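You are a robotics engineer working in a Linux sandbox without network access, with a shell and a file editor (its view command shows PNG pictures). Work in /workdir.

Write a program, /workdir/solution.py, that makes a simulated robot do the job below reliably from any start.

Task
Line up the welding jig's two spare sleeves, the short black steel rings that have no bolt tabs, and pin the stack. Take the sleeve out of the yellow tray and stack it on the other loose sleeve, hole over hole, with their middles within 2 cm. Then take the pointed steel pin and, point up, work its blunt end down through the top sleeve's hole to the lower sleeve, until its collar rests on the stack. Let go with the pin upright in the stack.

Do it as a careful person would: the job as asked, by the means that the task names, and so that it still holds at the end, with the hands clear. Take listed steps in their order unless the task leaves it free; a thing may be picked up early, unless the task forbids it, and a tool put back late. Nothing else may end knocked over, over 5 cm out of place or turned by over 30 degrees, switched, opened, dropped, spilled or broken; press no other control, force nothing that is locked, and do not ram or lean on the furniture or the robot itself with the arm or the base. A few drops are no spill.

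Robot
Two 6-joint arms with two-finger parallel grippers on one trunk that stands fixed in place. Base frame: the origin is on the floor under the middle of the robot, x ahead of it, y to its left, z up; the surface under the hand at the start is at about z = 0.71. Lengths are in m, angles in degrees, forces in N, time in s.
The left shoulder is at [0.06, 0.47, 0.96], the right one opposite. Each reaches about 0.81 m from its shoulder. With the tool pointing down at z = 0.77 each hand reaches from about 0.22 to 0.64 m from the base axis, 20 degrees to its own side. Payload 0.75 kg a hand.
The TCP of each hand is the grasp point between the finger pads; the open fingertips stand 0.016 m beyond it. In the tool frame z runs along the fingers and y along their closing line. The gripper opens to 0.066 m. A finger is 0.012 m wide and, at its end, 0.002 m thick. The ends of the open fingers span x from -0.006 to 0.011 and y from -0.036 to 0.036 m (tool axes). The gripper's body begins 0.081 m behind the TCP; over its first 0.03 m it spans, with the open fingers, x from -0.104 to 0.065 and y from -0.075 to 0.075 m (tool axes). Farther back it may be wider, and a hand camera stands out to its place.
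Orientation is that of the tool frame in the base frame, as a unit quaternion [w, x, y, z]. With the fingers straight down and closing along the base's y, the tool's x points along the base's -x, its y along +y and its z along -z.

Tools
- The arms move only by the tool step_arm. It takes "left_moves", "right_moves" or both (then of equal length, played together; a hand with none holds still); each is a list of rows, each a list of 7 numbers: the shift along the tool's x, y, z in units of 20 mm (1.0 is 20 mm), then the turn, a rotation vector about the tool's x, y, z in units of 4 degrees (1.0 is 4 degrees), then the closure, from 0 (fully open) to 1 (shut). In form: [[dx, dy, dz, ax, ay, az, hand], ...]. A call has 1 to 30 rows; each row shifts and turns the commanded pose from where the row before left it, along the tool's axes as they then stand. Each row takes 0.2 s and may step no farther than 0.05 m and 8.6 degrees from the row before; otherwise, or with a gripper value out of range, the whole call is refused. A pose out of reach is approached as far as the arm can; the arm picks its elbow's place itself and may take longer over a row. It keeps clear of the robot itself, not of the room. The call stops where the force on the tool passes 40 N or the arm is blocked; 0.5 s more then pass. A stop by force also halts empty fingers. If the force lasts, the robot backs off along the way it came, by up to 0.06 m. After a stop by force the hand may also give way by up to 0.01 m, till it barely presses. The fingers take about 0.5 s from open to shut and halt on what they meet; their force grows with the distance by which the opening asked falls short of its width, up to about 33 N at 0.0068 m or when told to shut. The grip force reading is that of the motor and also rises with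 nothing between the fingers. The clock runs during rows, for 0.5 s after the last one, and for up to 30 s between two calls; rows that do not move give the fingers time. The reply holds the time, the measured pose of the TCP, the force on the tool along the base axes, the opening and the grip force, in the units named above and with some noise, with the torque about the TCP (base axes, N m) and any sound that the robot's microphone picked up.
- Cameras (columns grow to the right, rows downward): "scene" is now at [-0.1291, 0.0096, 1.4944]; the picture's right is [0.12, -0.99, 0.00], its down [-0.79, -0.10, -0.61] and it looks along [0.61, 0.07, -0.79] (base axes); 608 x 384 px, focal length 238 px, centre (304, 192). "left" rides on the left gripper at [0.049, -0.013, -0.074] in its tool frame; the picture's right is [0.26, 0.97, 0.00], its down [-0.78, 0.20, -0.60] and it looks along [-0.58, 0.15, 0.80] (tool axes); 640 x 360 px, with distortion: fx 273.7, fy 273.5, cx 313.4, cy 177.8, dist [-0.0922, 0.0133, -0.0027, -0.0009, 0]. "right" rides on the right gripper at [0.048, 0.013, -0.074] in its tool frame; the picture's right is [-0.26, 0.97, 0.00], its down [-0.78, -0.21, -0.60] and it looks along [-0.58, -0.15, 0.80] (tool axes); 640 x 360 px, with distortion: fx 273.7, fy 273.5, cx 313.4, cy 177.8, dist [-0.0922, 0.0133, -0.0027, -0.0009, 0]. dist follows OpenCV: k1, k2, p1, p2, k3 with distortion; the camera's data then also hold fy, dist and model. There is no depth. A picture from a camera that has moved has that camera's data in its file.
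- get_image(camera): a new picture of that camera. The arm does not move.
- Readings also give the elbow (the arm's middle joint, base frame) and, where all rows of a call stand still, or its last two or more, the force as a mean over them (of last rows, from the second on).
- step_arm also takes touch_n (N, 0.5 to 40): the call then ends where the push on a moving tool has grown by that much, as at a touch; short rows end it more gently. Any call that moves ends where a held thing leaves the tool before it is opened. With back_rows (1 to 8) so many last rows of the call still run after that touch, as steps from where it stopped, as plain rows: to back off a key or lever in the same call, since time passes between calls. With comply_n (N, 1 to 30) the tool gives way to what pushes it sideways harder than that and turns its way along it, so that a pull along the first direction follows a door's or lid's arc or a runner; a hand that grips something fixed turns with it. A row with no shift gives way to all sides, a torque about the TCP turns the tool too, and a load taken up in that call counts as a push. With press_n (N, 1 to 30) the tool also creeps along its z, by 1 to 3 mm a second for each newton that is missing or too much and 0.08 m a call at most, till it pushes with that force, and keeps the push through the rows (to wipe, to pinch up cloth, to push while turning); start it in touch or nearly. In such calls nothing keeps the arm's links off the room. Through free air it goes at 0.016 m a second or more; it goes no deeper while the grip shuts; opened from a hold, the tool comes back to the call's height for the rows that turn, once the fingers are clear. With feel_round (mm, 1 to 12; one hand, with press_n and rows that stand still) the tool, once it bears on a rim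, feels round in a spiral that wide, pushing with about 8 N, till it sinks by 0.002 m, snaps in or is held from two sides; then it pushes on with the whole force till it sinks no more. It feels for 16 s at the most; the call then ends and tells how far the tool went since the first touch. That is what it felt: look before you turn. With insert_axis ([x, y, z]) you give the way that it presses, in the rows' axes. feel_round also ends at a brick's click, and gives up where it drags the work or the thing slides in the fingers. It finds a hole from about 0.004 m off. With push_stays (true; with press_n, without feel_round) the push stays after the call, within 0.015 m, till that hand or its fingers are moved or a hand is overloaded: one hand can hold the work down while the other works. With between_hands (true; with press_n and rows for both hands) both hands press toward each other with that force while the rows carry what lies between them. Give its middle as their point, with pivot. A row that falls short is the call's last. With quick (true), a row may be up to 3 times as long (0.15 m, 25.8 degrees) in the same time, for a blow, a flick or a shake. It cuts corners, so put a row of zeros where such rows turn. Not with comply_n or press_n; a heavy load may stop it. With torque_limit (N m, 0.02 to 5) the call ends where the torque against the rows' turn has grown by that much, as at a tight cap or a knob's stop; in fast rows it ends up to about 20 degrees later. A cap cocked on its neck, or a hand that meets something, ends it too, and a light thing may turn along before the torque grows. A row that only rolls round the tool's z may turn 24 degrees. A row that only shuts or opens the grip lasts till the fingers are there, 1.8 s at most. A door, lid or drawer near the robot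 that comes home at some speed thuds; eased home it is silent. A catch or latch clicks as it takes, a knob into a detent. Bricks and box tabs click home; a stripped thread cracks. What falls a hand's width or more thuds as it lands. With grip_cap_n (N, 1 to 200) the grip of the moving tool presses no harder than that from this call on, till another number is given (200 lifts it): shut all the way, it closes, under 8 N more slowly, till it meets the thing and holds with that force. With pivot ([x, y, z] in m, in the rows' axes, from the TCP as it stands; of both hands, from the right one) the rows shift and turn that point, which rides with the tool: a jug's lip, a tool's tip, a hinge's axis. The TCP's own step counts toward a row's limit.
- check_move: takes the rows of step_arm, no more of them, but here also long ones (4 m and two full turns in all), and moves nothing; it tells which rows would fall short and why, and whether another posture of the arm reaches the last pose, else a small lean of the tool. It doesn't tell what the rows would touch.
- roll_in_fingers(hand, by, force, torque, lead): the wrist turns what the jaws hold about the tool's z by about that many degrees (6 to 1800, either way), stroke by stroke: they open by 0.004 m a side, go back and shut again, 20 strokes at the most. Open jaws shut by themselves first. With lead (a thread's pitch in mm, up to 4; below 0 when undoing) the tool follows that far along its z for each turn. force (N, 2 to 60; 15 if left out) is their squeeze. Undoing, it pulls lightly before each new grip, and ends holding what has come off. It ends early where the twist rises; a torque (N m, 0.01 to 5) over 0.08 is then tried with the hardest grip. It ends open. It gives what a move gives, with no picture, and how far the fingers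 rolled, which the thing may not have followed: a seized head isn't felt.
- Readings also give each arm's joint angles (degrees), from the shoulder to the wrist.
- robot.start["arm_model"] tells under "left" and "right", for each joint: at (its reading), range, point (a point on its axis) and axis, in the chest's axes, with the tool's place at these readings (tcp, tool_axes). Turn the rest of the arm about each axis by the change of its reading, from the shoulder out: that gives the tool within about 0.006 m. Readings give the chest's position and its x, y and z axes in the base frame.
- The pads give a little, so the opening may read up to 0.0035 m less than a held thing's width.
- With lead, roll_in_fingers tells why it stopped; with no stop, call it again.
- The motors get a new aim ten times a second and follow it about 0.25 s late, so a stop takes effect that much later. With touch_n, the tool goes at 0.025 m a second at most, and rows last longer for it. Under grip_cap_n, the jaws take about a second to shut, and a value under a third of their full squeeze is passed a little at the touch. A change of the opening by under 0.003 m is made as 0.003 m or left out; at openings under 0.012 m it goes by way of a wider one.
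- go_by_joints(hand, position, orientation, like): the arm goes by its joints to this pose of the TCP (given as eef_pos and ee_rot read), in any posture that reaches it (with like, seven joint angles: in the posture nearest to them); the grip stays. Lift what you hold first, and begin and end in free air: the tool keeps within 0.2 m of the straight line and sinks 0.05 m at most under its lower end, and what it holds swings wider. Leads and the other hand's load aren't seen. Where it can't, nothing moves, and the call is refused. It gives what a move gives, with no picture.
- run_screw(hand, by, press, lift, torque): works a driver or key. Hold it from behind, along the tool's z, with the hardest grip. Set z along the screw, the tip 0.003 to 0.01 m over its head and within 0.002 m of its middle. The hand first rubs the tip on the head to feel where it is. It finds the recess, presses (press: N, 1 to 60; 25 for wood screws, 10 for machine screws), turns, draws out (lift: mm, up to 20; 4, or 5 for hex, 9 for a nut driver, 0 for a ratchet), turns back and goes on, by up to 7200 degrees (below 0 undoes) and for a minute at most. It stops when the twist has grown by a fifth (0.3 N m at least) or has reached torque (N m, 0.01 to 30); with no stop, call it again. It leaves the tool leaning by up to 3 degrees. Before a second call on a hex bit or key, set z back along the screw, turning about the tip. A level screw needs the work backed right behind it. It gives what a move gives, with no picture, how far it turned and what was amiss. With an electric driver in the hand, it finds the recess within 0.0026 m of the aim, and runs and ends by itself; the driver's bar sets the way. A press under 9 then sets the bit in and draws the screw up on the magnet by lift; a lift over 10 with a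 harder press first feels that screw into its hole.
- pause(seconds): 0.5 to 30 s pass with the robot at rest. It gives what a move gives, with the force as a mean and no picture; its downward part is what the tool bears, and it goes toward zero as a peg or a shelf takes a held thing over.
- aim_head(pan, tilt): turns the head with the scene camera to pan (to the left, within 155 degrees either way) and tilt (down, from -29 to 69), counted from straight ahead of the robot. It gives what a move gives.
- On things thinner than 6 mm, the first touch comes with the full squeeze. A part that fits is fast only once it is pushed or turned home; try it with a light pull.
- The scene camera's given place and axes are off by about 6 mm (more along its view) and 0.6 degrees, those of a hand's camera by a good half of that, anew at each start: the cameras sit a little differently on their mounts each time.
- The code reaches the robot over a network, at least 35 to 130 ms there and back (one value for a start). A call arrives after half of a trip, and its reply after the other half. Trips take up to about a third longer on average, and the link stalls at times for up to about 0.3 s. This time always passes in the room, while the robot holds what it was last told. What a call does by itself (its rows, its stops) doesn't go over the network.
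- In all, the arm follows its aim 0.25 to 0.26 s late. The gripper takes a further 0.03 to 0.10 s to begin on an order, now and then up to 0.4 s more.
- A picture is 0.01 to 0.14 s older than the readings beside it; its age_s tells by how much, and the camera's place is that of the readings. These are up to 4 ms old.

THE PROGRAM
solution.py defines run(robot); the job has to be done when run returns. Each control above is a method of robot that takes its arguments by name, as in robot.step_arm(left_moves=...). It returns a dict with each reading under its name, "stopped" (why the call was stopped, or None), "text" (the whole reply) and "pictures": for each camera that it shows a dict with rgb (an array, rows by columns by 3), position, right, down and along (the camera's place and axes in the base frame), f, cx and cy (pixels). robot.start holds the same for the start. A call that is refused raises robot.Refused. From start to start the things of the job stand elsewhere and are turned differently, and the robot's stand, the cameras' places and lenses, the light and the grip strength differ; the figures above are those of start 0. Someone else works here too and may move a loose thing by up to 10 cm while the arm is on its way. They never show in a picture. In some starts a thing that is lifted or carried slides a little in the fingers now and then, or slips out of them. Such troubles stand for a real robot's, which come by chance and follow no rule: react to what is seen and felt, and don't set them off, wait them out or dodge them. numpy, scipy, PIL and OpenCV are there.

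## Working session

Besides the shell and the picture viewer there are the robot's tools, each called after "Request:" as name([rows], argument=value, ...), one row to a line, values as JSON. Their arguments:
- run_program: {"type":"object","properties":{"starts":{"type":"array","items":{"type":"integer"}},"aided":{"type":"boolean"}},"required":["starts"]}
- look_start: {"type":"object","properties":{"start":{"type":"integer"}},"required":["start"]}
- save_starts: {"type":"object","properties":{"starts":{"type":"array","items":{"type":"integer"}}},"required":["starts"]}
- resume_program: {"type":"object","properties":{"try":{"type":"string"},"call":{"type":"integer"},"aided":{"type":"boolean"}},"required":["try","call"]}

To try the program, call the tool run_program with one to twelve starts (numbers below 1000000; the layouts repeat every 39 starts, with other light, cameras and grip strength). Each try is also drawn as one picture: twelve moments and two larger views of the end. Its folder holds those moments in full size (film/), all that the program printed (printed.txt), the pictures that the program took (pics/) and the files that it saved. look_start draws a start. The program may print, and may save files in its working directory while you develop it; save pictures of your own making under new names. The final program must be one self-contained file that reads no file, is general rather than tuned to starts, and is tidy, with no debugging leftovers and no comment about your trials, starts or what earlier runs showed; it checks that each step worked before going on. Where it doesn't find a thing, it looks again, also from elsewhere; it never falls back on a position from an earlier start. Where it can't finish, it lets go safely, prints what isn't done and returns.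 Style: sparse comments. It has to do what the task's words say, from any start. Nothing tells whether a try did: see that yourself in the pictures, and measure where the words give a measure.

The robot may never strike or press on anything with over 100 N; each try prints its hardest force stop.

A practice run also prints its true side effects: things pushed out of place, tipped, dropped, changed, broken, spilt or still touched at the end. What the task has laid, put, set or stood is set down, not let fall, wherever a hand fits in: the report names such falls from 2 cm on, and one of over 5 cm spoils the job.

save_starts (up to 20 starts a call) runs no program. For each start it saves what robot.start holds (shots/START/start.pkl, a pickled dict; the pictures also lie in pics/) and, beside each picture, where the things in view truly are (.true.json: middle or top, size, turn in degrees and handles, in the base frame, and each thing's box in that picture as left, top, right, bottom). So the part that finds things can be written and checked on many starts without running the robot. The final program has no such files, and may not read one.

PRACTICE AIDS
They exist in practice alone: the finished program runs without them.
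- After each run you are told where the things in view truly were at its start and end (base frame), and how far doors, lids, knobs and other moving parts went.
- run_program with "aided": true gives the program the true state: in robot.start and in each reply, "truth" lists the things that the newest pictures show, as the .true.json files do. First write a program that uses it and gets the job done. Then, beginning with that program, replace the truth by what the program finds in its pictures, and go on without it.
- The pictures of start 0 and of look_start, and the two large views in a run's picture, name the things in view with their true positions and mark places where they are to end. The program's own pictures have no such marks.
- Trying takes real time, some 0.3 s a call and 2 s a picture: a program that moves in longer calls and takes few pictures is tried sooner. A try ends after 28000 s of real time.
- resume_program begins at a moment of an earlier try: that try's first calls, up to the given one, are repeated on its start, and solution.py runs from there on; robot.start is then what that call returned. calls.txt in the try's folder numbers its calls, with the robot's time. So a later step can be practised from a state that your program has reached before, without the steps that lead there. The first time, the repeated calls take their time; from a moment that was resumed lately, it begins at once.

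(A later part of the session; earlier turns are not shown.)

```bash
cd /workdir && cat src/d_job.py
```

```text
# Poses (x, y, z, heading, lean) of the left tool that sweep the bench and vary every wrist joint.
SWEEP = [(0.38, 0.17, 0.91, 0, -25), (0.36, 0.15, 0.94, 10, -30), (0.42, 0.14, 0.91, -35, 30),
         (0.41, 0.14, 0.88, -60, -10), (0.24, 0.01, 0.88, -10, -15), (0.29, 0.03, 0.90, -110, -20),
         (0.37, 0.04, 0.88, -115, -15), (0.36, -0.03, 0.87, -120, 30), (0.37, 0.08, 0.87, -105, 30),
         (0.38, 0.31, 0.88, -150, -25), (0.39, 0.34, 0.91, -145, -25), (0.33, 0.27, 0.89, -110, -20)]
SLEEVE_GRIP, PIN_GRIP = 0.017, 0.0525
SLIDES = [(0, 5), (0, 12), (0.006, 12), (0.012, 12), (0.018, 12), (0.006, 30)]  # depth, and search width in pixels
LEANS = (-42, -36, -30, -15, 0, 15, 30, 36, 42, 48, 54)
CARRY = 28
STEPS, SETBACKS = 70, 16


def resting(shape, spot, yaw, tilt):
    """A part on a spot of the bench, with its axis tipped toward a heading."""
    part = Part(shape, frame(spot, rot(UP * yaw) @ rot([0, tilt, 0])))
    points = part.points()
    return Part(shape, frame(spot - np.r_[points[:, :2].mean(axis=0), points[:, 2].min()]) @ part.local)


def pad_at(point, axes):
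    return frame(point - axes @ PAD, axes)


def hold_for(part, lean):
    """A hold is a part's pose in the tool frame; this one comes of gripping it, standing, with this lean."""
    return inverse(pad_at(UP * (PIN_GRIP if part.shape is PIN else SLEEVE_GRIP), leaning(0, lean)))


def lean_of(hold):
    """The lean of the tool at which a part, so held, is upright."""
    return np.arctan2(-hold[0, 2], -hold[2, 2])


def handy(hold):
    """Whether a part, so held, can be set upright under the eye of the hand's camera."""
    return abs(hold[1, 2]) < 0.3 and 0 < lean_of(hold) < 58 * DEG


def above_collar(hold):
    return apply(inverse(hold), PAD)[2] > COLLAR_TOP


def width_of(part, hold):
    if part.shape is PIN:
        return 0.018 if above_collar(hold) else 0.015
    return SLEEVE_HEIGHT if abs(hold[1, 2]) > 0.7 else 2 * SLEEVE_RADIUS


def standing(hold, foot, heading):
    """The tool's pose that stands a part, so held, upright on a point."""
    axes = leaning(heading, lean_of(hold))
    axes = rot(turn_between(axes @ hold[:3, 2], UP)) @ axes
    return frame(foot - axes @ hold[:3, 3], axes)


def other_grips(part):
    """Grips on a fallen or hemmed-in part, each with a cost; those that serve only to carry it cost over CARRY."""
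    on_end, levels = abs(part.axis[2]) > 0.9, part.points()[:, 2]
    if part.shape is PIN:
        ways = product((0.058, 0.012), (0, 180, 20, 200, -20, 160), LEANS, (0, -12, 12))
    elif on_end:
        ways = product([0.015 + 0.003 * part.axis[2]], range(0, 360, 15), LEANS, [0])
    else:
        ways = [*product([0.015], (0, 180), LEANS, (0, -12, 12, -24, 24)), *product([0.015], (90, 270), LEANS, [0])]
    for height, turn, lean, roll in ways:
        axes = rot(part.axis * roll * DEG) @ leaning(np.arctan2(part.axis[1], part.axis[0]) + turn * DEG, lean * DEG)
        pose = pad_at(part.at(height), axes)
        fingers = FINGER + [0, width_of(part, inverse(pose) @ part.pose) / 2 + 0.007, 0]
        rise = max(levels.min() + 0.003 - apply(pose, np.vstack([fingers, fingers * [1, -1, 1]]))[:, 2].min(), 0)
        angle = np.arccos(-axes[:, 2] @ part.axis) / DEG - 90 * (part.axis[2] < -0.9)  # the lean to its next side
        if part.shape is PIN:
            angle = angle - 46 if height > COLLAR_TOP else 90  # held lightly above the collar, it swings so far itself
        cost = (max(angle - 44, 0) / 4) ** 2 if angle < 61 else CARRY + (lean / 20) ** 2
        if rise < 0.01:
            yield cost + abs(roll) / 5 + 6 * (turn % 90 != 0 and not on_end), raised(pose, rise)
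        if part.shape is SLEEVE and (on_end or turn in (90, 270)):  # by its very top, beside the tray's wall
            yield max(cost, CARRY) + 15, frame(np.r_[part.middle[:2], levels.max() - 0.008] - axes @ FINGERTIP, axes)


def ways_down(part):
    """Lists of holds by which to set a held part on the bench: to stand, to lie, and to stand on its head."""
    hold, corners = part.local, apply(part.local, np.vstack(part.pieces()))
    for tilt, play in ((0, 0), (98, 15)) if part.shape is PIN else ((0, 24), (90, 20), (180, 20)):
        holds = [hold] if tilt == 0 and abs(hold[1, 2]) < 0.4 else []
        errors = {lean: abs(np.arccos(leaning(0, lean * DEG)[2] @ hold[:3, 2]) / DEG - tilt)
                  for lean in range(-44, 53, 8)}
        for lean in sorted(errors, key=lambda lean: errors[lean] + 0.2 * abs(lean - 10))[:3]:
            if errors[lean] < play:
                axes = leaning(0, lean * DEG)
                points = corners @ axes.T
                holds.append(frame(np.r_[points[:, :2].mean(axis=0), points[:, 2].min()] @ axes, axes.T))
        yield tilt, holds


def clearance(tool, points, opening=OPENING):
    """About the least distance from the hand to the points, negative if they are inside it."""
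    local = np.c_[apply(inverse(tool), points), np.ones(len(points))]
    local[:, 1] = np.abs(local[:, 1])
    pieces = ((local - [0, opening / 2, 0, 0], JAW_FACES), (local, PALM_FACES), (local, BODY_FACES))
    return min((where @ faces.T).max(axis=1).min() for where, faces in pieces)


def rests(part, ring, height, play):
    """Whether a part stands with its foot at this height of a ring, on its axis to within the play."""
    return (not part.holder and part.upright and level_distance(part.foot, ring.foot) < play
            and abs(part.foot[2] - ring.at(height)[2]) < 0.006)


class Job:
    def __init__(self, robot):
        self.hand, self.idle = Hand(robot, "left"), Hand(robot, "right")
        self.upper = self.lower = self.pin = self.held = self.trouble = None
        self.tray, self.far_limit = np.array([TABLE * UP]), 0.48
        self.bushes, self.lost, self.overview, self.failed_grips = [], [], [], []
        self.steps = self.setbacks = 0

    def things(self, *without):
        parts = (self.pin, self.upper, self.lower, *self.bushes)
        return [part for part in parts if part and part not in without and part not in self.lost]

    def obstacles(self, *without):
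        return np.vstack([self.tray] + [part.points()[::4] for part in self.things(self.held, *without)])

    # Looking

    def sweep(self):
        hand, views = self.hand, []
        hand.rise(TABLE + 0.15)
        self.idle.park()
        for x, y, z, heading, lean in SWEEP:
            hand.go(frame((x, y * hand.mirror, z), leaning(heading * DEG * hand.mirror, lean * DEG)))
            views.append(hand.look())
        if not hand.calibrated:
            if not hand.calibrate(views):
                raise Trouble("the hand's camera could not be calibrated")
            if self.pin:
                self.register(views)
        return views

    def register(self, views):
        """Make the second hand agree with the first on where the rings stand."""
        pairs = product(self.things(self.pin, self.upper), find_rings(views)[0])
        offsets = [known.foot - seen.foot for known, seen in pairs if norm(known.foot - seen.foot) < 0.03]
        if offsets:
            self.hand.shift(np.median(offsets, axis=0))
        for view in views:
            view.refresh()

    def viewpoint(self, points, options):
        """Of these (cost, pose) options, the best for seeing the points that the hand can get to, or None."""
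        view, ranked = copy(self.hand.view), []
        mask = view.mask([self.held] if self.held else [])
        for cost, pose in options:
            view.pose, cost = pose @ self.hand.mount, cost + 40 * max(self.hand.stretch(pose) - 0.57, 0)
            ranked.append((cost - view.shows(apply(inverse(view.pose), points), mask).mean(), len(ranked), pose))
        return next((pose for cost, _, pose in sorted(ranked)
                     if cost < -0.1 and self.hand.solve(pose) is not None and self.clear([pose])
                     and self.hand.accepts([pose], 0.01) and self.way_to(pose)), None)

    def look_around(self, point):
        """Pictures of the bench around a point, from as many sides as the hand gets to."""
        hand, views = self.hand, [self.hand.look()]
        area = point * [1, 1, 0] + np.vstack([circle(radius, TABLE + 0.02, 12) for radius in (0.02, 0.05, 0.1)])
        for heading in hand.bearing(point) + np.arange(150, -151, -60) * DEG * hand.mirror:
            way = np.array([np.cos(heading), np.sin(heading)])
            poses = [frame([*point[:2] - back * way, TABLE + 0.14], leaning(heading, lean * DEG))
                     for back, lean in product((0.0, 0.06, 0.12, 0.18), (-10, 5, 20, 35))]
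            pose = self.viewpoint(area, [(2 * abs(level_distance((pose @ hand.mount)[:3, 3], point) - 0.12), pose)
                                         for pose in poses if DECK_EDGE + 0.04 < pose[0, 3] < self.far_limit])
            if pose is not None:
                self.travel(pose)
                views.append(hand.look())
        return views

    def survey(self):
        """Find the sleeves, the pin and the tray; pictures from farther out are added if the sweep is not enough."""
        views = self.overview = self.sweep()
        for closer in ((0.42, -0.1, TABLE), (0.55, 0.15, TABLE), (0.33, 0.2, TABLE), None):
            rings, pin = find_rings(views)
            if pin:
                parts, empty = [pin, *rings], [ring for ring in rings if norm(ring.foot - pin.foot) > 0.02]
                plain = [ring for ring in empty if not has_tabs(ring, views, parts)]
                inside = [ring for ring in plain if in_tray(ring, views, parts)]
                outside = [ring for ring in plain if ring not in inside]
                if inside and outside:
                    break
            if closer is None:
                raise Trouble("the sleeves and the pin were not all found")
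            views += self.look_around(np.array(closer))
        self.tray, self.far_limit = find_tray(views, inside[0].foot), pin.foot[0] + 0.05  # the jig rises behind the pin
        self.upper, self.lower, self.pin = inside[0], outside[0], pin
        self.bushes = [ring for ring in rings if ring not in (self.upper, self.lower)]

    def search(self, part):
        """Look for a part where it was last seen, then all over the bench; else leave it to the other hand."""
        views = [] if self.hand.calibrated else self.sweep()
        views += self.look_around(part.middle)
        for span in (0.2, 0.4):
            views = views + self.sweep() if span > 0.2 else views
            for found in sightings(part.shape, views, part.middle, span, self.things())[:2]:
                close = views
                if found.match < 0.75 or level_distance(found.middle, part.middle) > 0.1:
                    close = views + self.look_around(found.middle)
                    found = next(iter(sightings(part.shape, close, found.middle, 0.06, self.things())), None)
                if found and found.match > 0.6:
                    part.local, part.sunk = found.local, found.sunk
                    self.lost.remove(part)
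                    if part is self.upper and part.sunk and all(level_distance(part.foot, ring.foot) > 0.025
                                                                for ring in (self.lower, *self.bushes)):
                        self.lower.local = frame(part.foot - SLEEVE_HEIGHT * UP)  # the stack was moved as a whole
                    elif in_tray(part, close, self.things(part)):
                        self.tray = find_tray(close, part.foot)
                    return
        if self.held:
            raise BadHold("a part was not found again past the held one")
        self.change_hands()
        raise Trouble("a part was not found again")

    def track(self, part, view, reach, shifts=(0,)):
        """Measure a part on the bench afresh; tells whether it is close to where it was, after one of the shifts."""
        others, start = part.hidden_by(self.things()), part.local
        shown, along, tilt = part.share_shown(view, others), 0.001, 1 * DEG
        if shown < 0.08:
            return True
        if part.upright:
            start = turn_about(part.foot, turn_between(part.axis, UP)) @ start
            along, tilt = 0.003 if shown > 0.6 else 0.0002, (1.0 if part.shape is PIN else 0.1) * DEG
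        for shift in shifts:
            fitted = Part(part.shape, frame(shift) @ start, part.sunk)
            if fitted.fit([view], 0.01, along, tilt, reach, others) > (0.7 if np.any(shift) else 0.5):
                part.local = fitted.local
                return True
        return False

    def follow(self, view, reach, part, *beneath):
        """Track a part, which has to be seen, and the ones that bear it."""
        before, shifts = part.foot, (0, *circle(0.012, 0, 6), *circle(0.024, 0, 12))
        if not self.track(part, view, reach, shifts):
            self.lost.append(part)
            raise Trouble("a part is not where it was")
        for other in beneath:
            self.track(other, view, 8, (0, part.foot - before))
        if norm(part.foot - before) > 0.014:
            raise Trouble("a part has moved")

    def track_held(self, view, *behind):
        """Measure how the held part sits in the fingers; it may have slid down or swung in them."""
        part, best = self.held, None
        slides = [(frame(-depth * view.tool[2, :3]), reach) for depth, reach in SLIDES]
        swings = [(turn_about(PAD, [0, angle * DEG, 0]), 20) for angle in range(20, 360, 20)]
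        for moves, enough in ((slides, 0.5), (swings, 0.65)):
            for move, reach in moves:
                fitted = copy(part)
                fitted.local = move @ part.local
                fitted.fit([view], 0.003, 0.005, (1 if part.sunk else 4) * DEG, reach, behind)
                if best is None or fitted.match > best.match + 0.05:
                    best = fitted
                if best.match > 0.85:
                    break
            if best.match > enough:
                if not behind or norm_max(best.points() - part.points()) > 0.0007:
                    part.local = best.local
                return
        raise BadHold("the held part is not where it was in the fingers")

    # Planning

    def strain(self, pose, obstacles, width):
        """How awkward it is to come to a pose along the fingers and to rise from it; None if it can't be done."""
        hand, poses = self.hand, [pose, backed(pose, 0.035), backed(pose, 0.07), raised(pose, 0.06)]
        stretch, headroom = max(map(hand.stretch, poses)), apply(pose, BODY)[:, 2].min() - TABLE
        if stretch > hand.REACH or headroom < -0.004:
            return None
        room = min(clearance(p, obstacles, width + 0.014) for p in poses)
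        joints = [hand.solve(p) for p in poses[:1] + poses[2:]] if room > -0.003 else [None]
        if any(q is None or q[4] < 13 * DEG for q in joints):
            return None
        excess = [abs(joints[0][5]) / (50 * DEG), (28 * DEG - min(q[4] for q in joints)) / (10 * DEG),
                  (stretch - 0.555) / 0.012, (0.014 - min(room, headroom)) / 0.005, (0.003 - room) / 0.001]
        repeats = sum(norm(difference(pose, failed) / LOOSE) < 6 for failed in self.failed_grips)
        return np.sum(np.maximum(excess, 0) ** 2) + 40 * repeats

    def allowed(self, pose):
        before = backed(pose, 0.07)
        return self.hand.accepts([raised(before, 0.08), before, pose, raised(pose, 0.06)], 0.012)

    def postures(self, part, hold, foot):
        """Headings from which a part, so held, can be stood on a point, with their costs, best first."""
        obstacles = self.obstacles(part)
        obstacles = obstacles[np.linalg.norm((obstacles - foot)[:, :2], axis=1) > 0.024]
        headings = self.hand.bearing(foot) + np.arange(-180, 180, 10) * DEG
        costs = [self.strain(standing(hold, foot, heading), obstacles, width_of(part, hold)) for heading in headings]
        return sorted((cost, heading) for cost, heading in zip(costs, headings) if cost is not None)

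    def plan(self, part, holds, feet):
        """The best of these holds for standing a part on all the points, with a heading for the first; or None."""
        options = [(hold, [self.postures(part, hold, foot) for foot in feet]) for hold in holds]
        while options := [option for option in options if all(option[1])]:
            hold, lists = min(options, key=lambda option: sum(found[0][0] for found in option[1])
                              + ((lean_of(option[0]) - 23 * DEG) / (10 * DEG)) ** 2)
            for foot, found in zip(feet, lists):
                if not self.allowed(standing(hold, foot, found[0][1])):
                    found.pop(0)
                    break
            else:
                return hold, lists[0][0][1]
        return None

    def standing_grip(self, part, destination):
        """The tool's pose for a grip on a standing part that also serves at its destination, or None."""
        found = self.plan(part, [hold_for(part, lean * DEG) for lean in range(14, 55, 4)], [part.foot, destination])
        return found and standing(found[0], part.foot, found[1])

    def righting_grip(self, part, obstacles, most=np.inf):
        """The tool's pose for a grip that brings a fallen part upright, or else one to carry it by; or None."""
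        options = []
        for cost, pose in other_grips(part):
            strain = self.strain(pose, obstacles, width_of(part, inverse(pose) @ part.pose)) if cost < most else None
            if strain is not None:
                options.append((cost + strain, len(options), pose))
        return next((pose for cost, _, pose in sorted(options) if cost < most and self.allowed(pose)), None)

    def spare_places(self):
        return free_spots(self.overview, self.obstacles(), self.far_limit, self.hand, self.idle)

    def way_down(self):
        """A hold, place and heading for setting the held part on the bench, so that it stands or can be stood up."""
        part, spots, obstacles, swapped = self.held, self.spare_places(), self.obstacles(), copy(self)
        swapped.hand = self.idle
        for tilt, holds in ways_down(part):
            fallback = None
            for hold, spot in product(holds, spots):
                for cost, heading in self.postures(part, hold, spot):
                    pose = standing(hold, spot, heading)
                    axis = pose[:3, :3] @ part.local[:3, 2]
                    laid = resting(part.shape, spot, np.arctan2(axis[1], axis[0]), tilt * DEG)
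                    good = cost < 25 and (not tilt or any(job.righting_grip(laid, obstacles, 16) is not None
                                                          for job in (self, swapped)))
                    if (good or not fallback) and self.allowed(pose):
                        fallback = hold, spot, heading
                        if good:
                            return fallback
            if fallback:
                return fallback
        raise Trouble("there is no place to set the part down")

    def clear(self, poses):
        """Whether the hand and its load keep clear of everything in these poses."""
        load = apply(self.held.local, np.vstack(self.held.pieces())[::4]) if self.held else FINGERTIP[None]
        carried, obstacles = np.vstack([apply(pose, load) for pose in poses]), self.obstacles()
        floor = np.where(carried[:, 0] < DECK_EDGE + 0.012, DECK_TOP + 0.02, TABLE + 0.05)
        return (np.all(carried[:, 2] > floor) and cdist(carried, obstacles).min() > 0.016
                and min(clearance(pose, obstacles) for pose in poses) > 0.015)

    def way_to(self, goal):
        """The poses over start and goal of the lowest way that clears everything, or None."""
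        hand = self.hand
        for level in TABLE + np.arange(0.14 if self.lost or not self.pin else 0.07, 0.29, 0.015):
            poses = [hand.lifted(pose, level) for pose in (hand.pose, goal)]
            ends = [hand.solve(pose, 0.02) for pose in poses]
            if any(joints is None for joints in ends):
                continue
            if self.clear([hand.forward(joints) for joints in np.linspace(*ends, 24)]) and hand.accepts(poses + [goal]):
                return poses
        return None

    def travel(self, goal):
        poses = self.way_to(goal)
        if not poses:
            raise Trouble("there is no clear way")
        self.hand.move(poses[0])
        self.hand.go(poses[1], goal, pace=0.02 if self.held else 0.03)

    def change_hands(self):
        self.hand.park()
        self.hand, self.idle = self.idle, self.hand

    # Handling

    def grasp(self, part, pose):
        """Grip a part with the tool in this pose, following it by eye, and lift it clear."""
        hand, hold = self.hand, inverse(pose) @ part.pose
        if not hand.calibrated:
            self.sweep()
        self.failed_grips.append(pose)
        self.travel(backed(pose, 0.07))
        tight = clearance(pose, self.obstacles(part), width_of(part, hold) + 0.016) < 0.002
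        hand.grip(width_of(part, hold) + (0.01 if tight else 0.016))
        lying_pin = part.shape is PIN and not part.upright
        for distance in (0.03, 0.0, 0.0) if part.upright else (0.04, 0.025, 0.012, 0.0, 0.0):
            self.follow(hand.look(), 20 if distance > 0.025 else 8, part)
            goal = raised(backed(part.pose @ inverse(hold), distance), 0.005 * lying_pin)
            hand.move(goal, PAD, LOOSE if distance else SNUG)
        if lying_pin:
            hand.sink(goal, PAD, 0.013)
        hand.grip(0)
        part.hand_over(hand)
        self.held = part
        if not -0.0045 < hand.gap - width_of(part, hold) < 0.003:
            self.let_go()
            raise Trouble("the grip missed")
        self.failed_grips.pop()
        depth, part.sunk = SLEEVE_HEIGHT * (part.sunk == COLLAR_TOP), 0.0
        level = part.foot[2] + depth + 0.012
        if lying_pin:  # the jaws square it
            axis = part.local[:3, 2]
            part.local = turn_about(PAD, turn_between(axis, unit(axis * [1, 0, 1]))) @ part.local
        if lying_pin and above_collar(hold):
            hand.grip(0, LIGHT)
            hand.lift(PAD, 0.055)
            hand.grip(0)
            part.local = turn_about(PAD, [0, np.sign(hold[0, 2]) * 50 * DEG, 0]) @ part.local
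        self.hoist(level)

    def take(self, part, destination=None):
        """Pick a part up with a hand that can finish the step with it, or else with one that can pass it on."""
        if self.hand.side != "left":
            self.change_hands()
        for direct in (True, True, False, False):
            pose = None
            if part.upright:
                goal = destination if direct and destination is not None else self.spare_places()[0]
                pose = self.standing_grip(part, goal)
            if not part.upright or (pose is None and part is not self.pin and not direct):
                pose = self.righting_grip(part, self.obstacles(part), CARRY if direct else np.inf)
            if pose is not None:
                return self.grasp(part, pose)
            self.change_hands()
        self.lost.append(part)
        raise Trouble("neither hand can grip the part")

    def hoist(self, level):
        """Raise the held part straight up till its foot is seen to be at this level."""
        hand, part = self.hand, self.held
        for _ in range(3):
            hand.lift(part.local[:3, 3], level - part.foot[2])
            self.track_held(hand.look())
            if part.foot[2] > level - 0.004:
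                return
        raise Trouble("the part does not come up")

    def line_up(self, ring, *beneath):
        """Bring the held part just over a ring, axis on axis; returns the tool's heading."""
        hand, part = self.hand, self.held
        _, heading = self.plan(part, [part.local], [ring.at(SLEEVE_HEIGHT)]) or (None, None)
        if heading is None:
            raise BadHold("no posture of the arm reaches the ring")
        over = standing(part.local, ring.at(SLEEVE_HEIGHT + 0.035), heading)
        shifts = [rot(UP * heading) @ [-back, side, 0] * 0.02 for back, side in product(range(4), range(-4, 5))]
        vantage = self.viewpoint(ring.points(), [(2 * norm(shift), frame(shift) @ over) for shift in shifts])
        if vantage is None:
            raise BadHold("the ring cannot be seen past the held part")
        self.travel(vantage)
        for gap, reach, tolerance in ((0.016, 20, LOOSE), (0.006, 10, SNUG), (None, 6, None)):
            view = hand.look()
            self.track_held(view, *([ring] if part.shape is SLEEVE else []))
            self.follow(view, reach, ring, *beneath)
            if gap:
                hand.move(standing(part.local, ring.at(SLEEVE_HEIGHT + gap), heading), part.local[:3, 3], tolerance)
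        return heading

    def seat(self, point, heading, sunk):
        """Lower the held part till it is felt and seen to rest with its foot on a point, and let go."""
        hand, part = self.hand, self.held
        for _ in range(2):
            goal = standing(part.local, point, heading)
            height = hand.sink(goal, part.local[:3, 3], 0.006)
            if height < -0.006:
                break
            hand.nudge(raised(goal, height), part.local[:3, 3])
            part.sunk = sunk
            self.track_held(hand.look())
            if abs(part.foot[2] - point[2]) < 0.004:
                return self.let_go()
        part.sunk = 0.0
        raise Trouble("the part did not come to rest on its seat")

    def let_go(self):
        hand = self.hand
        self.held.hand_over(None)
        self.held = None
        hand.grip(OPENING)
        hand.move(backed(hand.pose, 0.04))

    def put_aside(self):
        hand, part = self.hand, self.held
        hold, spot, heading = self.way_down()
        self.travel(standing(hold, spot + 0.03 * UP, heading))
        hand.sink(standing(hold, spot, heading), hold[:3, 3], 0.02)
        self.lost.append(part)
        self.let_go()

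    # The job

    def stack(self):
        heading = self.line_up(self.lower)
        self.seat(self.lower.at(SLEEVE_HEIGHT), heading, SEAM)
        self.follow(self.hand.look(), 8, self.upper, self.lower)

    def insert(self):
        pin, upper, lower = self.pin, self.upper, self.lower
        heading = self.line_up(upper, lower)
        if self.hand.sink(standing(pin.local, upper.at(SLEEVE_HEIGHT), heading), pin.local[:3, 3], 0.008) > -0.007:
            raise Trouble("the pin missed the hole")
        self.seat(upper.foot * UP + lower.foot * [1, 1, 0], heading, COLLAR_TOP)
        self.follow(self.hand.look(), 8, pin, upper, lower)

    def stacked(self):
        return (self.pin and self.lower.upright and abs(self.lower.foot[2] - TABLE) < 0.012
                and rests(self.upper, self.lower, SLEEVE_HEIGHT, 0.007 if self.pin_in(self.upper) else 0.004))

    def pin_in(self, sleeve):
        return rests(self.pin, sleeve, 0, 0.005)

    def advance(self):
        """Take the next step; True once the job is done."""
        fallen = [part for part in self.things(self.held, *self.bushes) if not part.upright]
        if self.pin is None:
            self.survey()
        elif self.lost:
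            self.search(self.lost[0])
        elif self.held:
            if fallen or self.held is not (self.pin if self.stacked() else self.upper) or not handy(self.held.local):
                self.put_aside()
            elif self.held is self.upper:
                self.stack()
            else:
                self.insert()
        elif fallen:
            self.take(fallen[-1])
        elif self.stacked() and self.pin_in(self.upper):
            return True
        elif self.stacked():
            self.take(self.pin, self.upper.at(SLEEVE_HEIGHT))
        elif self.pin_in(self.upper) or self.pin_in(self.lower):
            self.take(self.pin)
        else:
            self.take(self.upper, self.lower.at(SLEEVE_HEIGHT))
        return False

    def recover(self, trouble):
        """Bring the hand into the clear after a step that failed."""
        hand, part = self.hand, self.held
        hand.send([hand.joints])
        if part:
            hand.grip(0)
        if part and hand.gap < 0.006:
            part.hand_over(None)
            self.held = None
            self.lost.append(part)
            hand.grip(OPENING)
        elif part and isinstance(trouble, BadHold):
            hand.lift(part.local[:3, 3], TABLE + 0.085 - part.foot[2])
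            self.put_aside()
        elif part:
            self.hoist(TABLE + 0.075)

    def set_down_here(self):
        hand, part = self.hand, self.held
        hand.sink(raised(hand.pose, TABLE - part.points()[:, 2].min()), part.local[:3, 3], 0.02)
        self.let_go()

    def attempt(self, step, *arguments):
        """Run a step, and keep what went wrong in it as the trouble at hand."""
        self.trouble, self.steps = None, self.steps + 1
        try:
            return step(*arguments)
        except (Trouble, self.hand.robot.Refused, ValueError, cv2.error) as trouble:
            print(f"{step.__name__}: {trouble}")
            self.trouble, self.setbacks = trouble, self.setbacks + 1


def run(robot):
    job, done = Job(robot), False
    while not done and job.steps < STEPS and job.setbacks < SETBACKS:
        if job.trouble:
            job.attempt(job.recover, job.trouble)
        else:
            done = job.attempt(job.advance)
    if done:
        print("Done: the sleeves are stacked and pinned.")
    else:
        for step in (job.put_aside, job.set_down_here):
            if job.held:
                job.attempt(step)
        print("Not done: the sleeves are", "stacked but not pinned." if job.stacked() else "not stacked or pinned.")
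    job.attempt(job.hand.rise, TABLE + 0.17)
```

```bash
cd /workdir && cat shim.py && cat t44.py && cat t29.py && cat res.py && ls runs | tail -30 && sed -n 1,80p src/a_base.py
```

```text
# ---- dev shim ----
import pickle as _pk, time as _time, traceback as _tb, sys as _sys, types as _types, os as _os
np.set_printoptions(suppress=True, linewidth=220, precision=2)
_LOG, _MOV = [], []
_look, _run, _send = Hand.look, run, Hand.send
_N = {"calls": 0, "all": 0}
class _Proxy:
    def __init__(self, robot): self._r, self.start, self.Refused = robot, robot.start, robot.Refused
    def __getattr__(self, name):
        f = getattr(self._r, name)
        def g(*a, **k):
            _N["all"] += 1
            _N["last"] = f(*a, **k)
            return _N["last"]
        return g
def _mod():
    m = _types.ModuleType("solmod"); _sys.modules["solmod"] = m
    for k, v in list(globals().items()):
        if isinstance(v, type) and k in ("Hand", "Job", "Part", "View"): v.__module__ = "solmod"; setattr(m, k, v)
class _P(_pk.Pickler):
    def persistent_id(self, o): return "PIN" if o is PIN else "SLEEVE" if o is SLEEVE else "robot" if isinstance(o, _Proxy) else None
class _U(_pk.Unpickler):
    def persistent_load(self, k): return {"PIN": PIN, "SLEEVE": SLEEVE, "robot": _N["robot"]}[k]
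def checkpoint(job, name):
    _mod(); _P(open(f"ck_{name}.pkl", "wb")).dump((job, _N["all"], _N["start"])); print("checkpoint", name, "call", _N["all"])
def restore(path):
    _mod(); job, _N["all"], _N["start"] = _U(open("/workdir/runs/" + path, "rb")).load(); return job
def _dev_look(self):
    d = self.robot.get_image(camera=self.side)
    v = View(d["pictures"][self.side], self)
    v.index = len(_LOG); self.view = v
    _LOG.append(dict(side=self.side, pic=d["pictures"][self.side], joints=self.joints.copy(), gap=self.gap, truth=d.get("truth"),
                     bias=self.bias.copy(), mount=self.mount.copy(), where=_sys._getframe(1).f_code.co_name, fits=[]))
    return v
Hand.look = _dev_look
_fit = Part.fit
def _dev_fit(self, views, *a, **k):
    m = _fit(self, views, *a, **k)
    if len(views) <= 3:
        for v in views:
            if hasattr(v, "index") and v.index < len(_LOG):
                _LOG[v.index]["fits"].append(("pin" if self.shape is PIN else "sleeve", self.local.copy(), self.holder is not None, m, id(self)))
    return m
Part.fit = _dev_fit
exec(open("/workdir/devhooks.py").read())
def run(robot):
    _N["robot"], _N["start"] = _Proxy(robot), robot.start
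    try:
        globals().get("experiment", _run)(_N["robot"])
    except Exception:
        print(_tb.format_exc())
    finally:
        _pk.dump((_N["start"], _LOG), open("log.pkl", "wb")); _pk.dump(_MOV, open("mov.pkl", "wb"))
from off import *
run='runs/'+sys.argv[1]
st,L=pickle.load(open(run+'/log.pkl','rb')); h=Hand(types.SimpleNamespace(start=st),'left')
M=pickle.load(open(run+'/mov.pkl','rb')); prev=None
np.set_printoptions(precision=1)
for i,m in enumerate(M):
    if m[0]!='left': continue
    pose,J=h.forward(m[2],True); tau=J.T@np.r_[m[7],m[8]]
    if prev is not None and (i<14 or 28<i<56 or 80<i<92): print(i,'dq',np.degrees(m[2]-prev),'lag',np.degrees(m[1]-m[2])[[1,2,4]],'tau',np.array2string(tau,precision=2),'%.0f'%norm(m[7]),'st %.3f'%m[10])
    prev=m[2]
# offline regression of survey + plans
from off import *
import multiprocessing as mp
def one(d):
    st,H,V=load(d); h=H['left']; e=V[-1].e
    if len(V)<13: return d
    h.bias,h.mount=e['bias'],e['mount']; V=V[:12]
    for v in V: v.refresh()
    r=types.SimpleNamespace(start=st,check_move=lambda **k:{'text':'every row is in reach'})
    j=Job(r); j.hand=h; h.robot=r; j.sweep=lambda:list(V); j.look_around=lambda p:[]
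    t=time.time()
    try: j.survey()
    except Trouble as x: return d+' '+str(x)
    s='%s %.1fs '%(d[5:],time.time()-t)+str([(p.foot*1e3).round()[:2].astype(int).tolist() for p in j.things()]); t=time.time()
    for part,dest in ((j.upper,j.lower.at(.03)),(j.pin,j.lower.at(.06))):
        try:
            hd,hg=j.plan(part,[hold_for(part,a*DEG) for a in range(14,55,4)],[part.foot,dest]); s+=' %.2f'%j.pin.match*(part is j.upper)
            s+=' | %.0f %.0f room %.0f'%(np.degrees(lean_of(hd)),np.degrees(hg),1e3*clearance(standing(hd,part.foot,hg),j.obstacles(part),.054 if part is j.upper else .032))
        except TypeError: s+=' | none'
    return s+' %.1fs spot %s'%(time.time()-t,np.array(j.spare_places())[:,:2].round(2).tolist())
with mp.Pool(2) as P:
    for s in P.imap(one,sorted(sum((glob.glob('runs/%s*'%a) for a in sys.argv[1:]),[]))): print(s)
import sys,glob,re
# condensed log
for d in sorted(glob.glob(f'/workdir/runs/{sys.argv[1]}')):
    L=open(d+'/dev.txt').read().splitlines()
    if len(sys.argv)>2: L=L[int(sys.argv[2]):int(sys.argv[3])]
    print('#####',d.split('/')[-1]); last=[]
    for l in L:
        if re.match(r'\s+(lift|move) |  ! (advance|recover|search|travel) |== recover|    grip 0\.0',l) and not (l.startswith('  ! advance') and not last[-1].startswith('  !')): continue
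        l=re.sub(r'the left arm did not get there: |; the commanded pose is now the measured one|\(the readings are from after the stop\)','',l)
        l=re.sub(r'm \[([^\]]*)\]',lambda m:'m %.2f'%max(map(float,m.group(1).split(','))) if m.group(1) else '',l); l=re.sub(r'\s+',' ',l).replace('.0,',',').replace('.0]',']')
        k=re.sub(r'(call|view) \d+','',l)
        if last[-6:].count(k)<1: print(l[:200])
        last.append(k)
033_start75
033_start77
034_start40
035_start40
036_start11
036_start13
036_start19
036_start2
036_start20
036_start28
036_start3
036_start33
037_start20
037_start28
037_start38
037_start9
038_start20
039_start100
039_start101
039_start102
039_start103
039_start104
039_start105
039_start106
039_start107
039_start108
039_start109
039_start110
039_start111
040_start106
"""Stack the jig's two spare sleeves and pin the stack.

The joint readings are biased, so each hand first calibrates itself from its own pictures.
Sleeves and pin are then measured by fitting their outlines, and every fit is made by eye.
Lengths are in metres and angles in radians; a pose is a 4 x 4 matrix in the base frame.
"""
from copy import copy
from itertools import product

import cv2
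import numpy as np
from scipy.linalg import block_diag
from scipy.ndimage import gaussian_filter1d
from scipy.optimize import least_squares, lsq_linear
from scipy.spatial import ConvexHull
from scipy.spatial.distance import cdist
from scipy.spatial.transform import Rotation

DEG = np.pi / 180
UP = np.array([0.0, 0.0, 1.0])
TABLE = 0.71
DECK_EDGE, DECK_TOP = 0.177, 0.835
OPENING = 0.066
FIRM, LIGHT = 200, 1  # caps on the squeeze, in newtons

# Turned parts as convex pieces of (radius, height) profile, listed from the top down.
SLEEVE_HEIGHT, SLEEVE_RADIUS, MOUTH_RADIUS, SEAM = 0.030, 0.020, 0.0093, 0.002
SLEEVE = [[(0.0189, 0.0), (0.0197, 0.001), (0.0197, 0.029), (0.0189, 0.030)]]
COLLAR_TOP = 0.0358
PIN = [[(0.009, COLLAR_TOP), (0.009, 0.0639), (0.003, 0.080)],
       [(0.013, 0.0302), (0.013, 0.0352)],
       [(0.0058, 0.0), (0.008, 0.0028), (0.008, 0.030)]]

# The left gripper in its tool frame; the right one mirrors it in y.
FINGER_EDGES = np.array([[(12.7, -36, 6.6), (21.6, -39.7, -22)], [(-5.7, -33, -23.7), (-3.3, -33, 9)],
                         [(22.2, 34, -25.1), (11.8, 34, 8.8)], [(-2.3, 33, 8.5), (-8.1, 33, -17.1)]]) / 1000
FINGER = np.array([(10, 0, 16), (-2, 0, 16), (10, 3, 16), (-2, 3, 16), (-8, 0, -15), (-10, 4, -45),
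                   (34, 16, -42), (28, 42, -45), (-22, 8, -60), (-22, 42, -60)]) / 1000
FINGERTIP, PAD = np.array([0.004, 0.0, 0.016]), np.array([0.003, 0.0, 0.006])
PALM = np.array(list(product((-35, 40), (-80, 80), (-80, -45)))) / 1000
BODY = np.array(list(product((-108, 69), (-80, 80), (-250, -77)))) / 1000
JAW = np.vstack([FINGER, FINGER - [0, OPENING, 0]])  # a finger with the room that it sweeps as it shuts
JAW_FACES, PALM_FACES, BODY_FACES = (ConvexHull(corners).equations for corners in (JAW, PALM, BODY))

# Tolerances of a pose: shifts along, and turns about, the base axes.
SNUG = np.array([0.001, 0.001, 0.002, 1 * DEG, 1 * DEG, 2 * DEG])
LOOSE = np.array([0.005, 0.005, 0.004, 3 * DEG, 3 * DEG, 4 * DEG])


class Trouble(Exception):
    """A step did not work."""


class BadHold(Trouble):
    """A step cannot work with the part held as it is."""


def unit(v):
    return v / np.linalg.norm(v, axis=-1, keepdims=True)


def norm(v):
    return float(np.linalg.norm(v))


def norm_max(vectors):
    return np.linalg.norm(vectors, axis=-1).max()


def level_distance(a, b):
    return norm((a - b)[:2])


def wrap(angle):
    return (angle + np.pi) % (2 * np.pi) - np.pi


def rot(vector):
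    return cv2.Rodrigues(np.asarray(vector, float))[0]
```

```bash
cd /workdir && cat runs/039_start106/printed.txt | head -60; python3 t44.py 040_start106 2>&1 | head -90; cat sub.py
```

```text
advance: the left arm did not get there: stopped in row 3 (left hand): the force on the tool passed its limit at 40 N (the readings are from after the stop); the commanded pose is now the measured one
recover: the left arm did not get there: stopped in row 3 (left hand): the force on the tool passed its limit at 40 N (the readings are from after the stop); the commanded pose is now the measured one
recover: the left arm did not get there: stopped in row 3 (left hand): the force on the tool passed its limit at 40 N (the readings are from after the stop); the commanded pose is now the measured one
recover: the left arm did not get there: stopped in row 3 (left hand): the force on the tool passed its limit at 40 N (the readings are from after the stop); the commanded pose is now the measured one
advance: the left arm did not get there: stopped in row 3 (left hand): the force on the tool passed its limit at 40 N (the readings are from after the stop); the commanded pose is now the measured one
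advance: the left arm did not get there: stopped in row 3 (left hand): the force on the tool passed its limit at 40 N (the readings are from after the stop); the commanded pose is now the measured one
advance: the left arm did not get there: stopped in row 3 (left hand): the force on the tool passed its limit at 40 N (the readings are from after the stop); the commanded pose is now the measured one
advance: the left arm did not get there: stopped in row 3 (left hand): the force on the tool passed its limit at 40 N (the readings are from after the stop); the commanded pose is now the measured one
recover: the left arm did not get there: stopped in row 3 (left hand): the force on the tool passed its limit at 40 N (the readings are from after the stop); the commanded pose is now the measured one
advance: the left arm did not get there: stopped in row 4 (left hand): the force on the tool passed its limit at 40 N (the readings are from after the stop); the commanded pose is now the measured one
advance: the left arm did not get there: stopped in row 3 (left hand): the force on the tool passed its limit at 40 N (the readings are from after the stop); the commanded pose is now the measured one
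recover: the left arm did not get there: stopped in row 3 (left hand): the force on the tool passed its limit at 40 N (the readings are from after the stop); the commanded pose is now the measured one
recover: the left arm did not get there: stopped in row 3 (left hand): the force on the tool passed its limit at 40 N (the readings are from after the stop); the commanded pose is now the measured one
recover: the left arm did not get there: stopped in row 2 (left hand): the force on the tool passed its limit at 40 N (the readings are from after the stop); the commanded pose is now the measured one
recover: the left arm did not get there: stopped in row 2 (left hand): the force on the tool passed its limit at 40 N (the readings are from after the stop); the commanded pose is now the measured one
recover: the left arm did not get there: stopped in row 3 (left hand): the force on the tool passed its limit at 40 N (the readings are from after the stop); the commanded pose is now the measured one
put_aside: the left arm did not get there: stopped in row 3 (left hand): the force on the tool passed its limit at 40 N (the readings are from after the stop); the commanded pose is now the measured one
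Not done: the sleeves are not stacked or pinned.
2 dq [ 0.2 -0.2 -2.7  6.8  4.3  9.9] lag [-1.9 -0.2  0.1] tau [-0.28  2.6   0.04 -0.49 -1.49 -0.05] 8 st 0.525
3 dq [  7.5 -19.1  34.6 -30.6 -67.2 -28.1] lag [-1.3  0.5 -0.4] tau [-0.36  0.16 -5.35 -0.17 -2.72  0.05] 19 st 0.411
4 dq [  0.1  23.1 -34.6   6.   51.3 -31.7] lag [ 0.5 -0.4  0.4] tau [-0.08  2.01  6.65  0.06  4.2   0.02] 24 st 0.525
5 dq [19.3  2.  -4.3 14.6  2.  65.9] lag [ 0.5  0.1 -0.4] tau [ 0.43  1.27  4.68 -0.42  3.46 -0.05] 17 st 0.536
6 dq [  3.5   4.6 -10.3 -24.2  11.  -92.8] lag [ 0.3 -0.1  0.1] tau [-1.58  2.2   6.2   0.15  4.39 -0.  ] 26 st 0.559
7 dq [ -7.8   3.9  -5.2   0.1  -4.2 -13.8] lag [ 0.3  0.3 -1. ] tau [-1.81  3.15  7.39 -0.07  5.98  0.02] 28 st 0.569
8 dq [ -9.9  -2.    9.9  43.3 -25.4 -25.7] lag [-2.   0.9 -0.6] tau [-2.33 -0.6  -6.15  0.42 -5.08 -0.01] 29 st 0.549
9 dq [ -8.7 -18.6  33.4   5.6 -15.2  -4.6] lag [-1.5  0.5 -0.4] tau [-1.25  0.18 -5.19  0.64 -3.12 -0.07] 20 st 0.452
10 dq [ -2.2 -22.   29.4 -68.8  -4.5  -3.2] lag [-0.7  0.7  0.2] tau [ 0.86  0.37 -3.93 -0.32 -2.56  0.08] 14 st 0.335
11 dq [-4.2 -3.1 -0.5  1.3  5.  -2.5] lag [-1.1 -0.3  0.7] tau [ 0.45  3.12  2.84  0.81 -0.26 -0.01] 10 st 0.338
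12 dq [11.8  7.9 -9.6 11.6 16.3 37.4] lag [ 0.8 -0.7  0.8] tau [-0.79  0.82  4.29  0.26  2.06 -0.1 ] 13 st 0.379
13 dq [-17.5  12.7  11.6  75.9 -22.  -74.5] lag [ 0.4  1.2 -0.7] tau [ 0.54 -2.   -2.08  0.7   0.41 -0.05] 6 st 0.327
29 dq [-0.  -1.   0.3 -0.6  0.2  0.7] lag [-1.6  0.8  0.3] tau [-1.08  2.64 -3.01  0.62 -2.7   0.04] 19 st 0.324
30 dq [ -0.1 -11.7   0.9 -12.1   5.   15. ] lag [-1.4  0.5  0.1] tau [-1.2   2.16 -3.32  0.61 -2.95  0.01] 18 st 0.320
31 dq [ 37.   39.3 -72.9 -64.9  -4.2 136. ] lag [ 0.5 -1.  -0.3] tau [-1.52  1.47  4.55 -0.08  3.42  0.04] 19 st 0.563
32 dq [ -5.1   7.2 -11.9   6.5   2.4 -10.1] lag [ 0.2 -1.   0. ] tau [-0.18  4.03  7.75 -0.14  5.57 -0.07] 36 st 0.583
33 dq [-0.5  1.1 -0.8  0.5  0.  -0.7] lag [ 0.2 -1.1 -0.2] tau [ 0.78  4.07  7.7   0.07  5.76 -0.04] 35 st 0.584
34 dq [-0.   0.2 -0.2  0.   0.  -0. ] lag [ 0.2 -1.  -0.5] tau [ 0.3   3.63  7.4  -0.03  5.64 -0.05] 35 st 0.585
35 dq [-0.   0.4 -0.4  0.   0.  -0. ] lag [ 0.  -0.6 -0.7] tau [ 0.71  4.2   7.71  0.06  5.68 -0.02] 36 st 0.585
36 dq [-0.   0.1 -0.3 -0.1 -0.   0.1] lag [-0.  -0.3 -0.8] tau [ 0.23  3.68  6.64 -0.03  4.87 -0.04] 31 st 0.586
37 dq [-0.  0. -0.  0.  0. -0.] lag [ 0.  -0.3 -0.7] tau [ 0.2   3.21  6.18 -0.05  4.62 -0.05] 30 st 0.586
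38 dq [-0.  -0.   0.   0.  -0.2  0. ] lag [ 0.1 -0.2 -0.4] tau [-0.35 -1.52 -0.86 -0.04 -0.02  0.03] 3 st 0.586
39 dq [ 0.   0.1  0.1 -0.5 -0.1  0.2] lag [ 0.  -0.2 -0.1] tau [-0.34 -2.49 -2.96 -0.01 -1.72  0.02] 11 st 0.586
40 dq [-0.  -0.1  0.4 -0.  -0.1 -0.1] lag [ 0.1 -0.5  0.2] tau [ 0.11 -2.62 -3.05 -0.04 -1.72 -0.05] 11 st 0.585
41 dq [-0.   0.1 -0.1  0.8  0.  -0.2] lag [ 0.1 -0.3  0. ] tau [ 0.94  1.31  3.54  0.1   2.66 -0.04] 20 st 0.585
42 dq [ 0.   0.2 -0.3 -0.4  0.2  0.1] lag [-0.1 -0.  -0.2] tau [0.03 4.2  7.6  0.1  5.32 0.06] 37 st 0.586
43 dq [ 0.   0.1 -0.2 -0.2  0.   0.2] lag [-0.1  0.3 -0.4] tau [0.05 3.7  7.33 0.13 5.27 0.08] 37 st 0.586
44 dq [ 0. -0. -0. -0.  0.  0.] lag [-0.1  0.3 -0.4] tau [-1.34  0.26  2.78 -0.15  2.54  0.04] 18 st 0.586
45 dq [ 0.   0.  -0.1 -0.   0.   0. ] lag [-0.   0.5 -0.4] tau [-0.57  0.78  3.7  -0.01  3.23  0.05] 22 st 0.586
46 dq [ 0.   0.1 -0.2 -0.1  0.2 -0. ] lag [-0.1  0.7 -0.6] tau [-0.7   3.5   6.96 -0.13  5.02 -0.02] 36 st 0.586
47 dq [-0.   0.  -0.1  0.1  0.   0.1] lag [-0.   1.  -0.8] tau [-0.63 -3.7  -2.3   0.01 -0.57  0.08] 6 st 0.586
48 dq [-0.  -0.2  0.3  0.   0.   0.1] lag [-2.8  0.9 -0.8] tau [-0.35  4.76  1.38 -0.15 -0.7  -0.07] 12 st 0.586
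49 dq [ 0.   0.  -0.1 -0.   0.   0.1] lag [-2.8  0.9 -0.9] tau [-1.1   3.79 -0.02 -0.23 -1.6  -0.02] 17 st 0.586
50 dq [ 0.1 -0.3  0.1 -0.1 -0.3 -0. ] lag [0. 0. 0.] tau [-0.16 -0.03 -0.91 -0.14 -0.73 -0.08] 7 st 0.586
51 dq [-0. -0.  0.  0. -0. -0.] lag [ 0. -0.  0.] tau [-0.22 -1.48 -1.77 -0.16 -1.   -0.07] 7 st 0.586
52 dq [-0.  -7.1 -0.1  0.1  5.6  0. ] lag [-1.5 -0.   0.3] tau [-0.17 -0.83 -6.1  -0.1  -5.82 -0.02] 37 st 0.586
53 dq [-0.  -0.   0.1  0.1  0.1 -0. ] lag [ 0.9  0.3 -0.3] tau [ 0.52 -2.9  -2.01  0.04 -0.64 -0.04] 5 st 0.586
54 dq [-0.   0.8  0.6  0.1 -0.8 -0.1] lag [ 1.3 -0.  -0. ] tau [-0.03 -4.17 -3.17 -0.02 -1.32 -0.01] 7 st 0.585
55 dq [-11.2 -29.   62.5 -65.3  -6.4 108.1] lag [ 1.4 -0.1  0.4] tau [ 0.08 -1.34 -0.14 -0.12  0.37 -0.04] 4 st 0.419
81 dq [ 23.2   5.4 -19.1  49.4 -14.3 -84.6] lag [ 0.9 -1.1  0.3] tau [-1.28  0.59  5.15  0.12  2.94  0.05] 21 st 0.503
82 dq [ -6.4  13.6 -23.1  15.4   7.2 -18.5] lag [ 1.1 -1.5  0.8] tau [0.15 2.82 6.91 0.04 4.08 0.  ] 30 st 0.560
83 dq [-0.3  0.4 -0.6  0.2  0.4 -0.3] lag [ 0.9 -1.   0.5] tau [0.76 2.55 6.83 0.17 4.1  0.05] 31 st 0.562
84 dq [-0.2  0.7  0.  -0.8 -0.6  0.3] lag [ 1.  -0.6 -0.1] tau [-0.03 -0.01  2.55  0.07  2.09  0.05] 14 st 0.562
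85 dq [-0.   0.3 -0.1 -0.  -0.3  0.1] lag [ 0.9 -0.4  0. ] tau [ 0.32 -0.32  1.52  0.12  1.41  0.05] 9 st 0.562
86 dq [-0.  -0.   0.  -0.3 -0.   0.6] lag [-1.9 -0.3  0.1] tau [-0.62  3.07 -2.2   0.03 -2.08  0.1 ] 25 st 0.562
87 dq [ 0.  -0.1  0.1 -0.3 -0.2 -0.1] lag [-1.8 -0.2  0.3] tau [-0.14  1.14 -5.09  0.02 -3.65  0.05] 35 st 0.561
88 dq [ 0.1 -0.   1.  -0.2 -0.2  0.5] lag [ 0.6 -1.   0.5] tau [-0.92 -1.88 -4.1  -0.06 -2.2   0.06] 18 st 0.559
89 dq [ 0.  -0.5 -0.3  0.   0.4  0.2] lag [-1.6 -1.   0.1] tau [-1.41  6.82  5.1  -0.21  1.8  -0.05] 12 st 0.560
90 dq [ 0.  -0.  -0.   0.1 -0.6 -0.2] lag [ 0.9 -1.2  0.5] tau [-0.49 -0.65  1.36 -0.08  1.38 -0.03] 9 st 0.560
91 dq [-0.   0.1 -0.   0.1  0.  -0. ] lag [ 1.2 -1.1  0.4] tau [-1.04  0.49  3.18 -0.15  2.25 -0.03] 16 st 0.560
def sub(f,a,b,n=1):
    f={'a':'src/a_base.py','b':'src/b_hand.py','c':'src/c_scene.py','d':'src/d_job.py'}.get(f,f)
    s=open(f).read(); assert s.count(a)>=1,(f,a); open(f,'w').write(s.replace(a,b) if n==0 else s.replace(a,b,n))
def between(f,a,b,new):
    f={'a':'src/a_base.py','b':'src/b_hand.py','c':'src/c_scene.py','d':'src/d_job.py'}.get(f,f)
    s=open(f).read(); i=s.index(a); j=s.index(b,i); open(f,'w').write(s[:i]+new+s[j:])
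```

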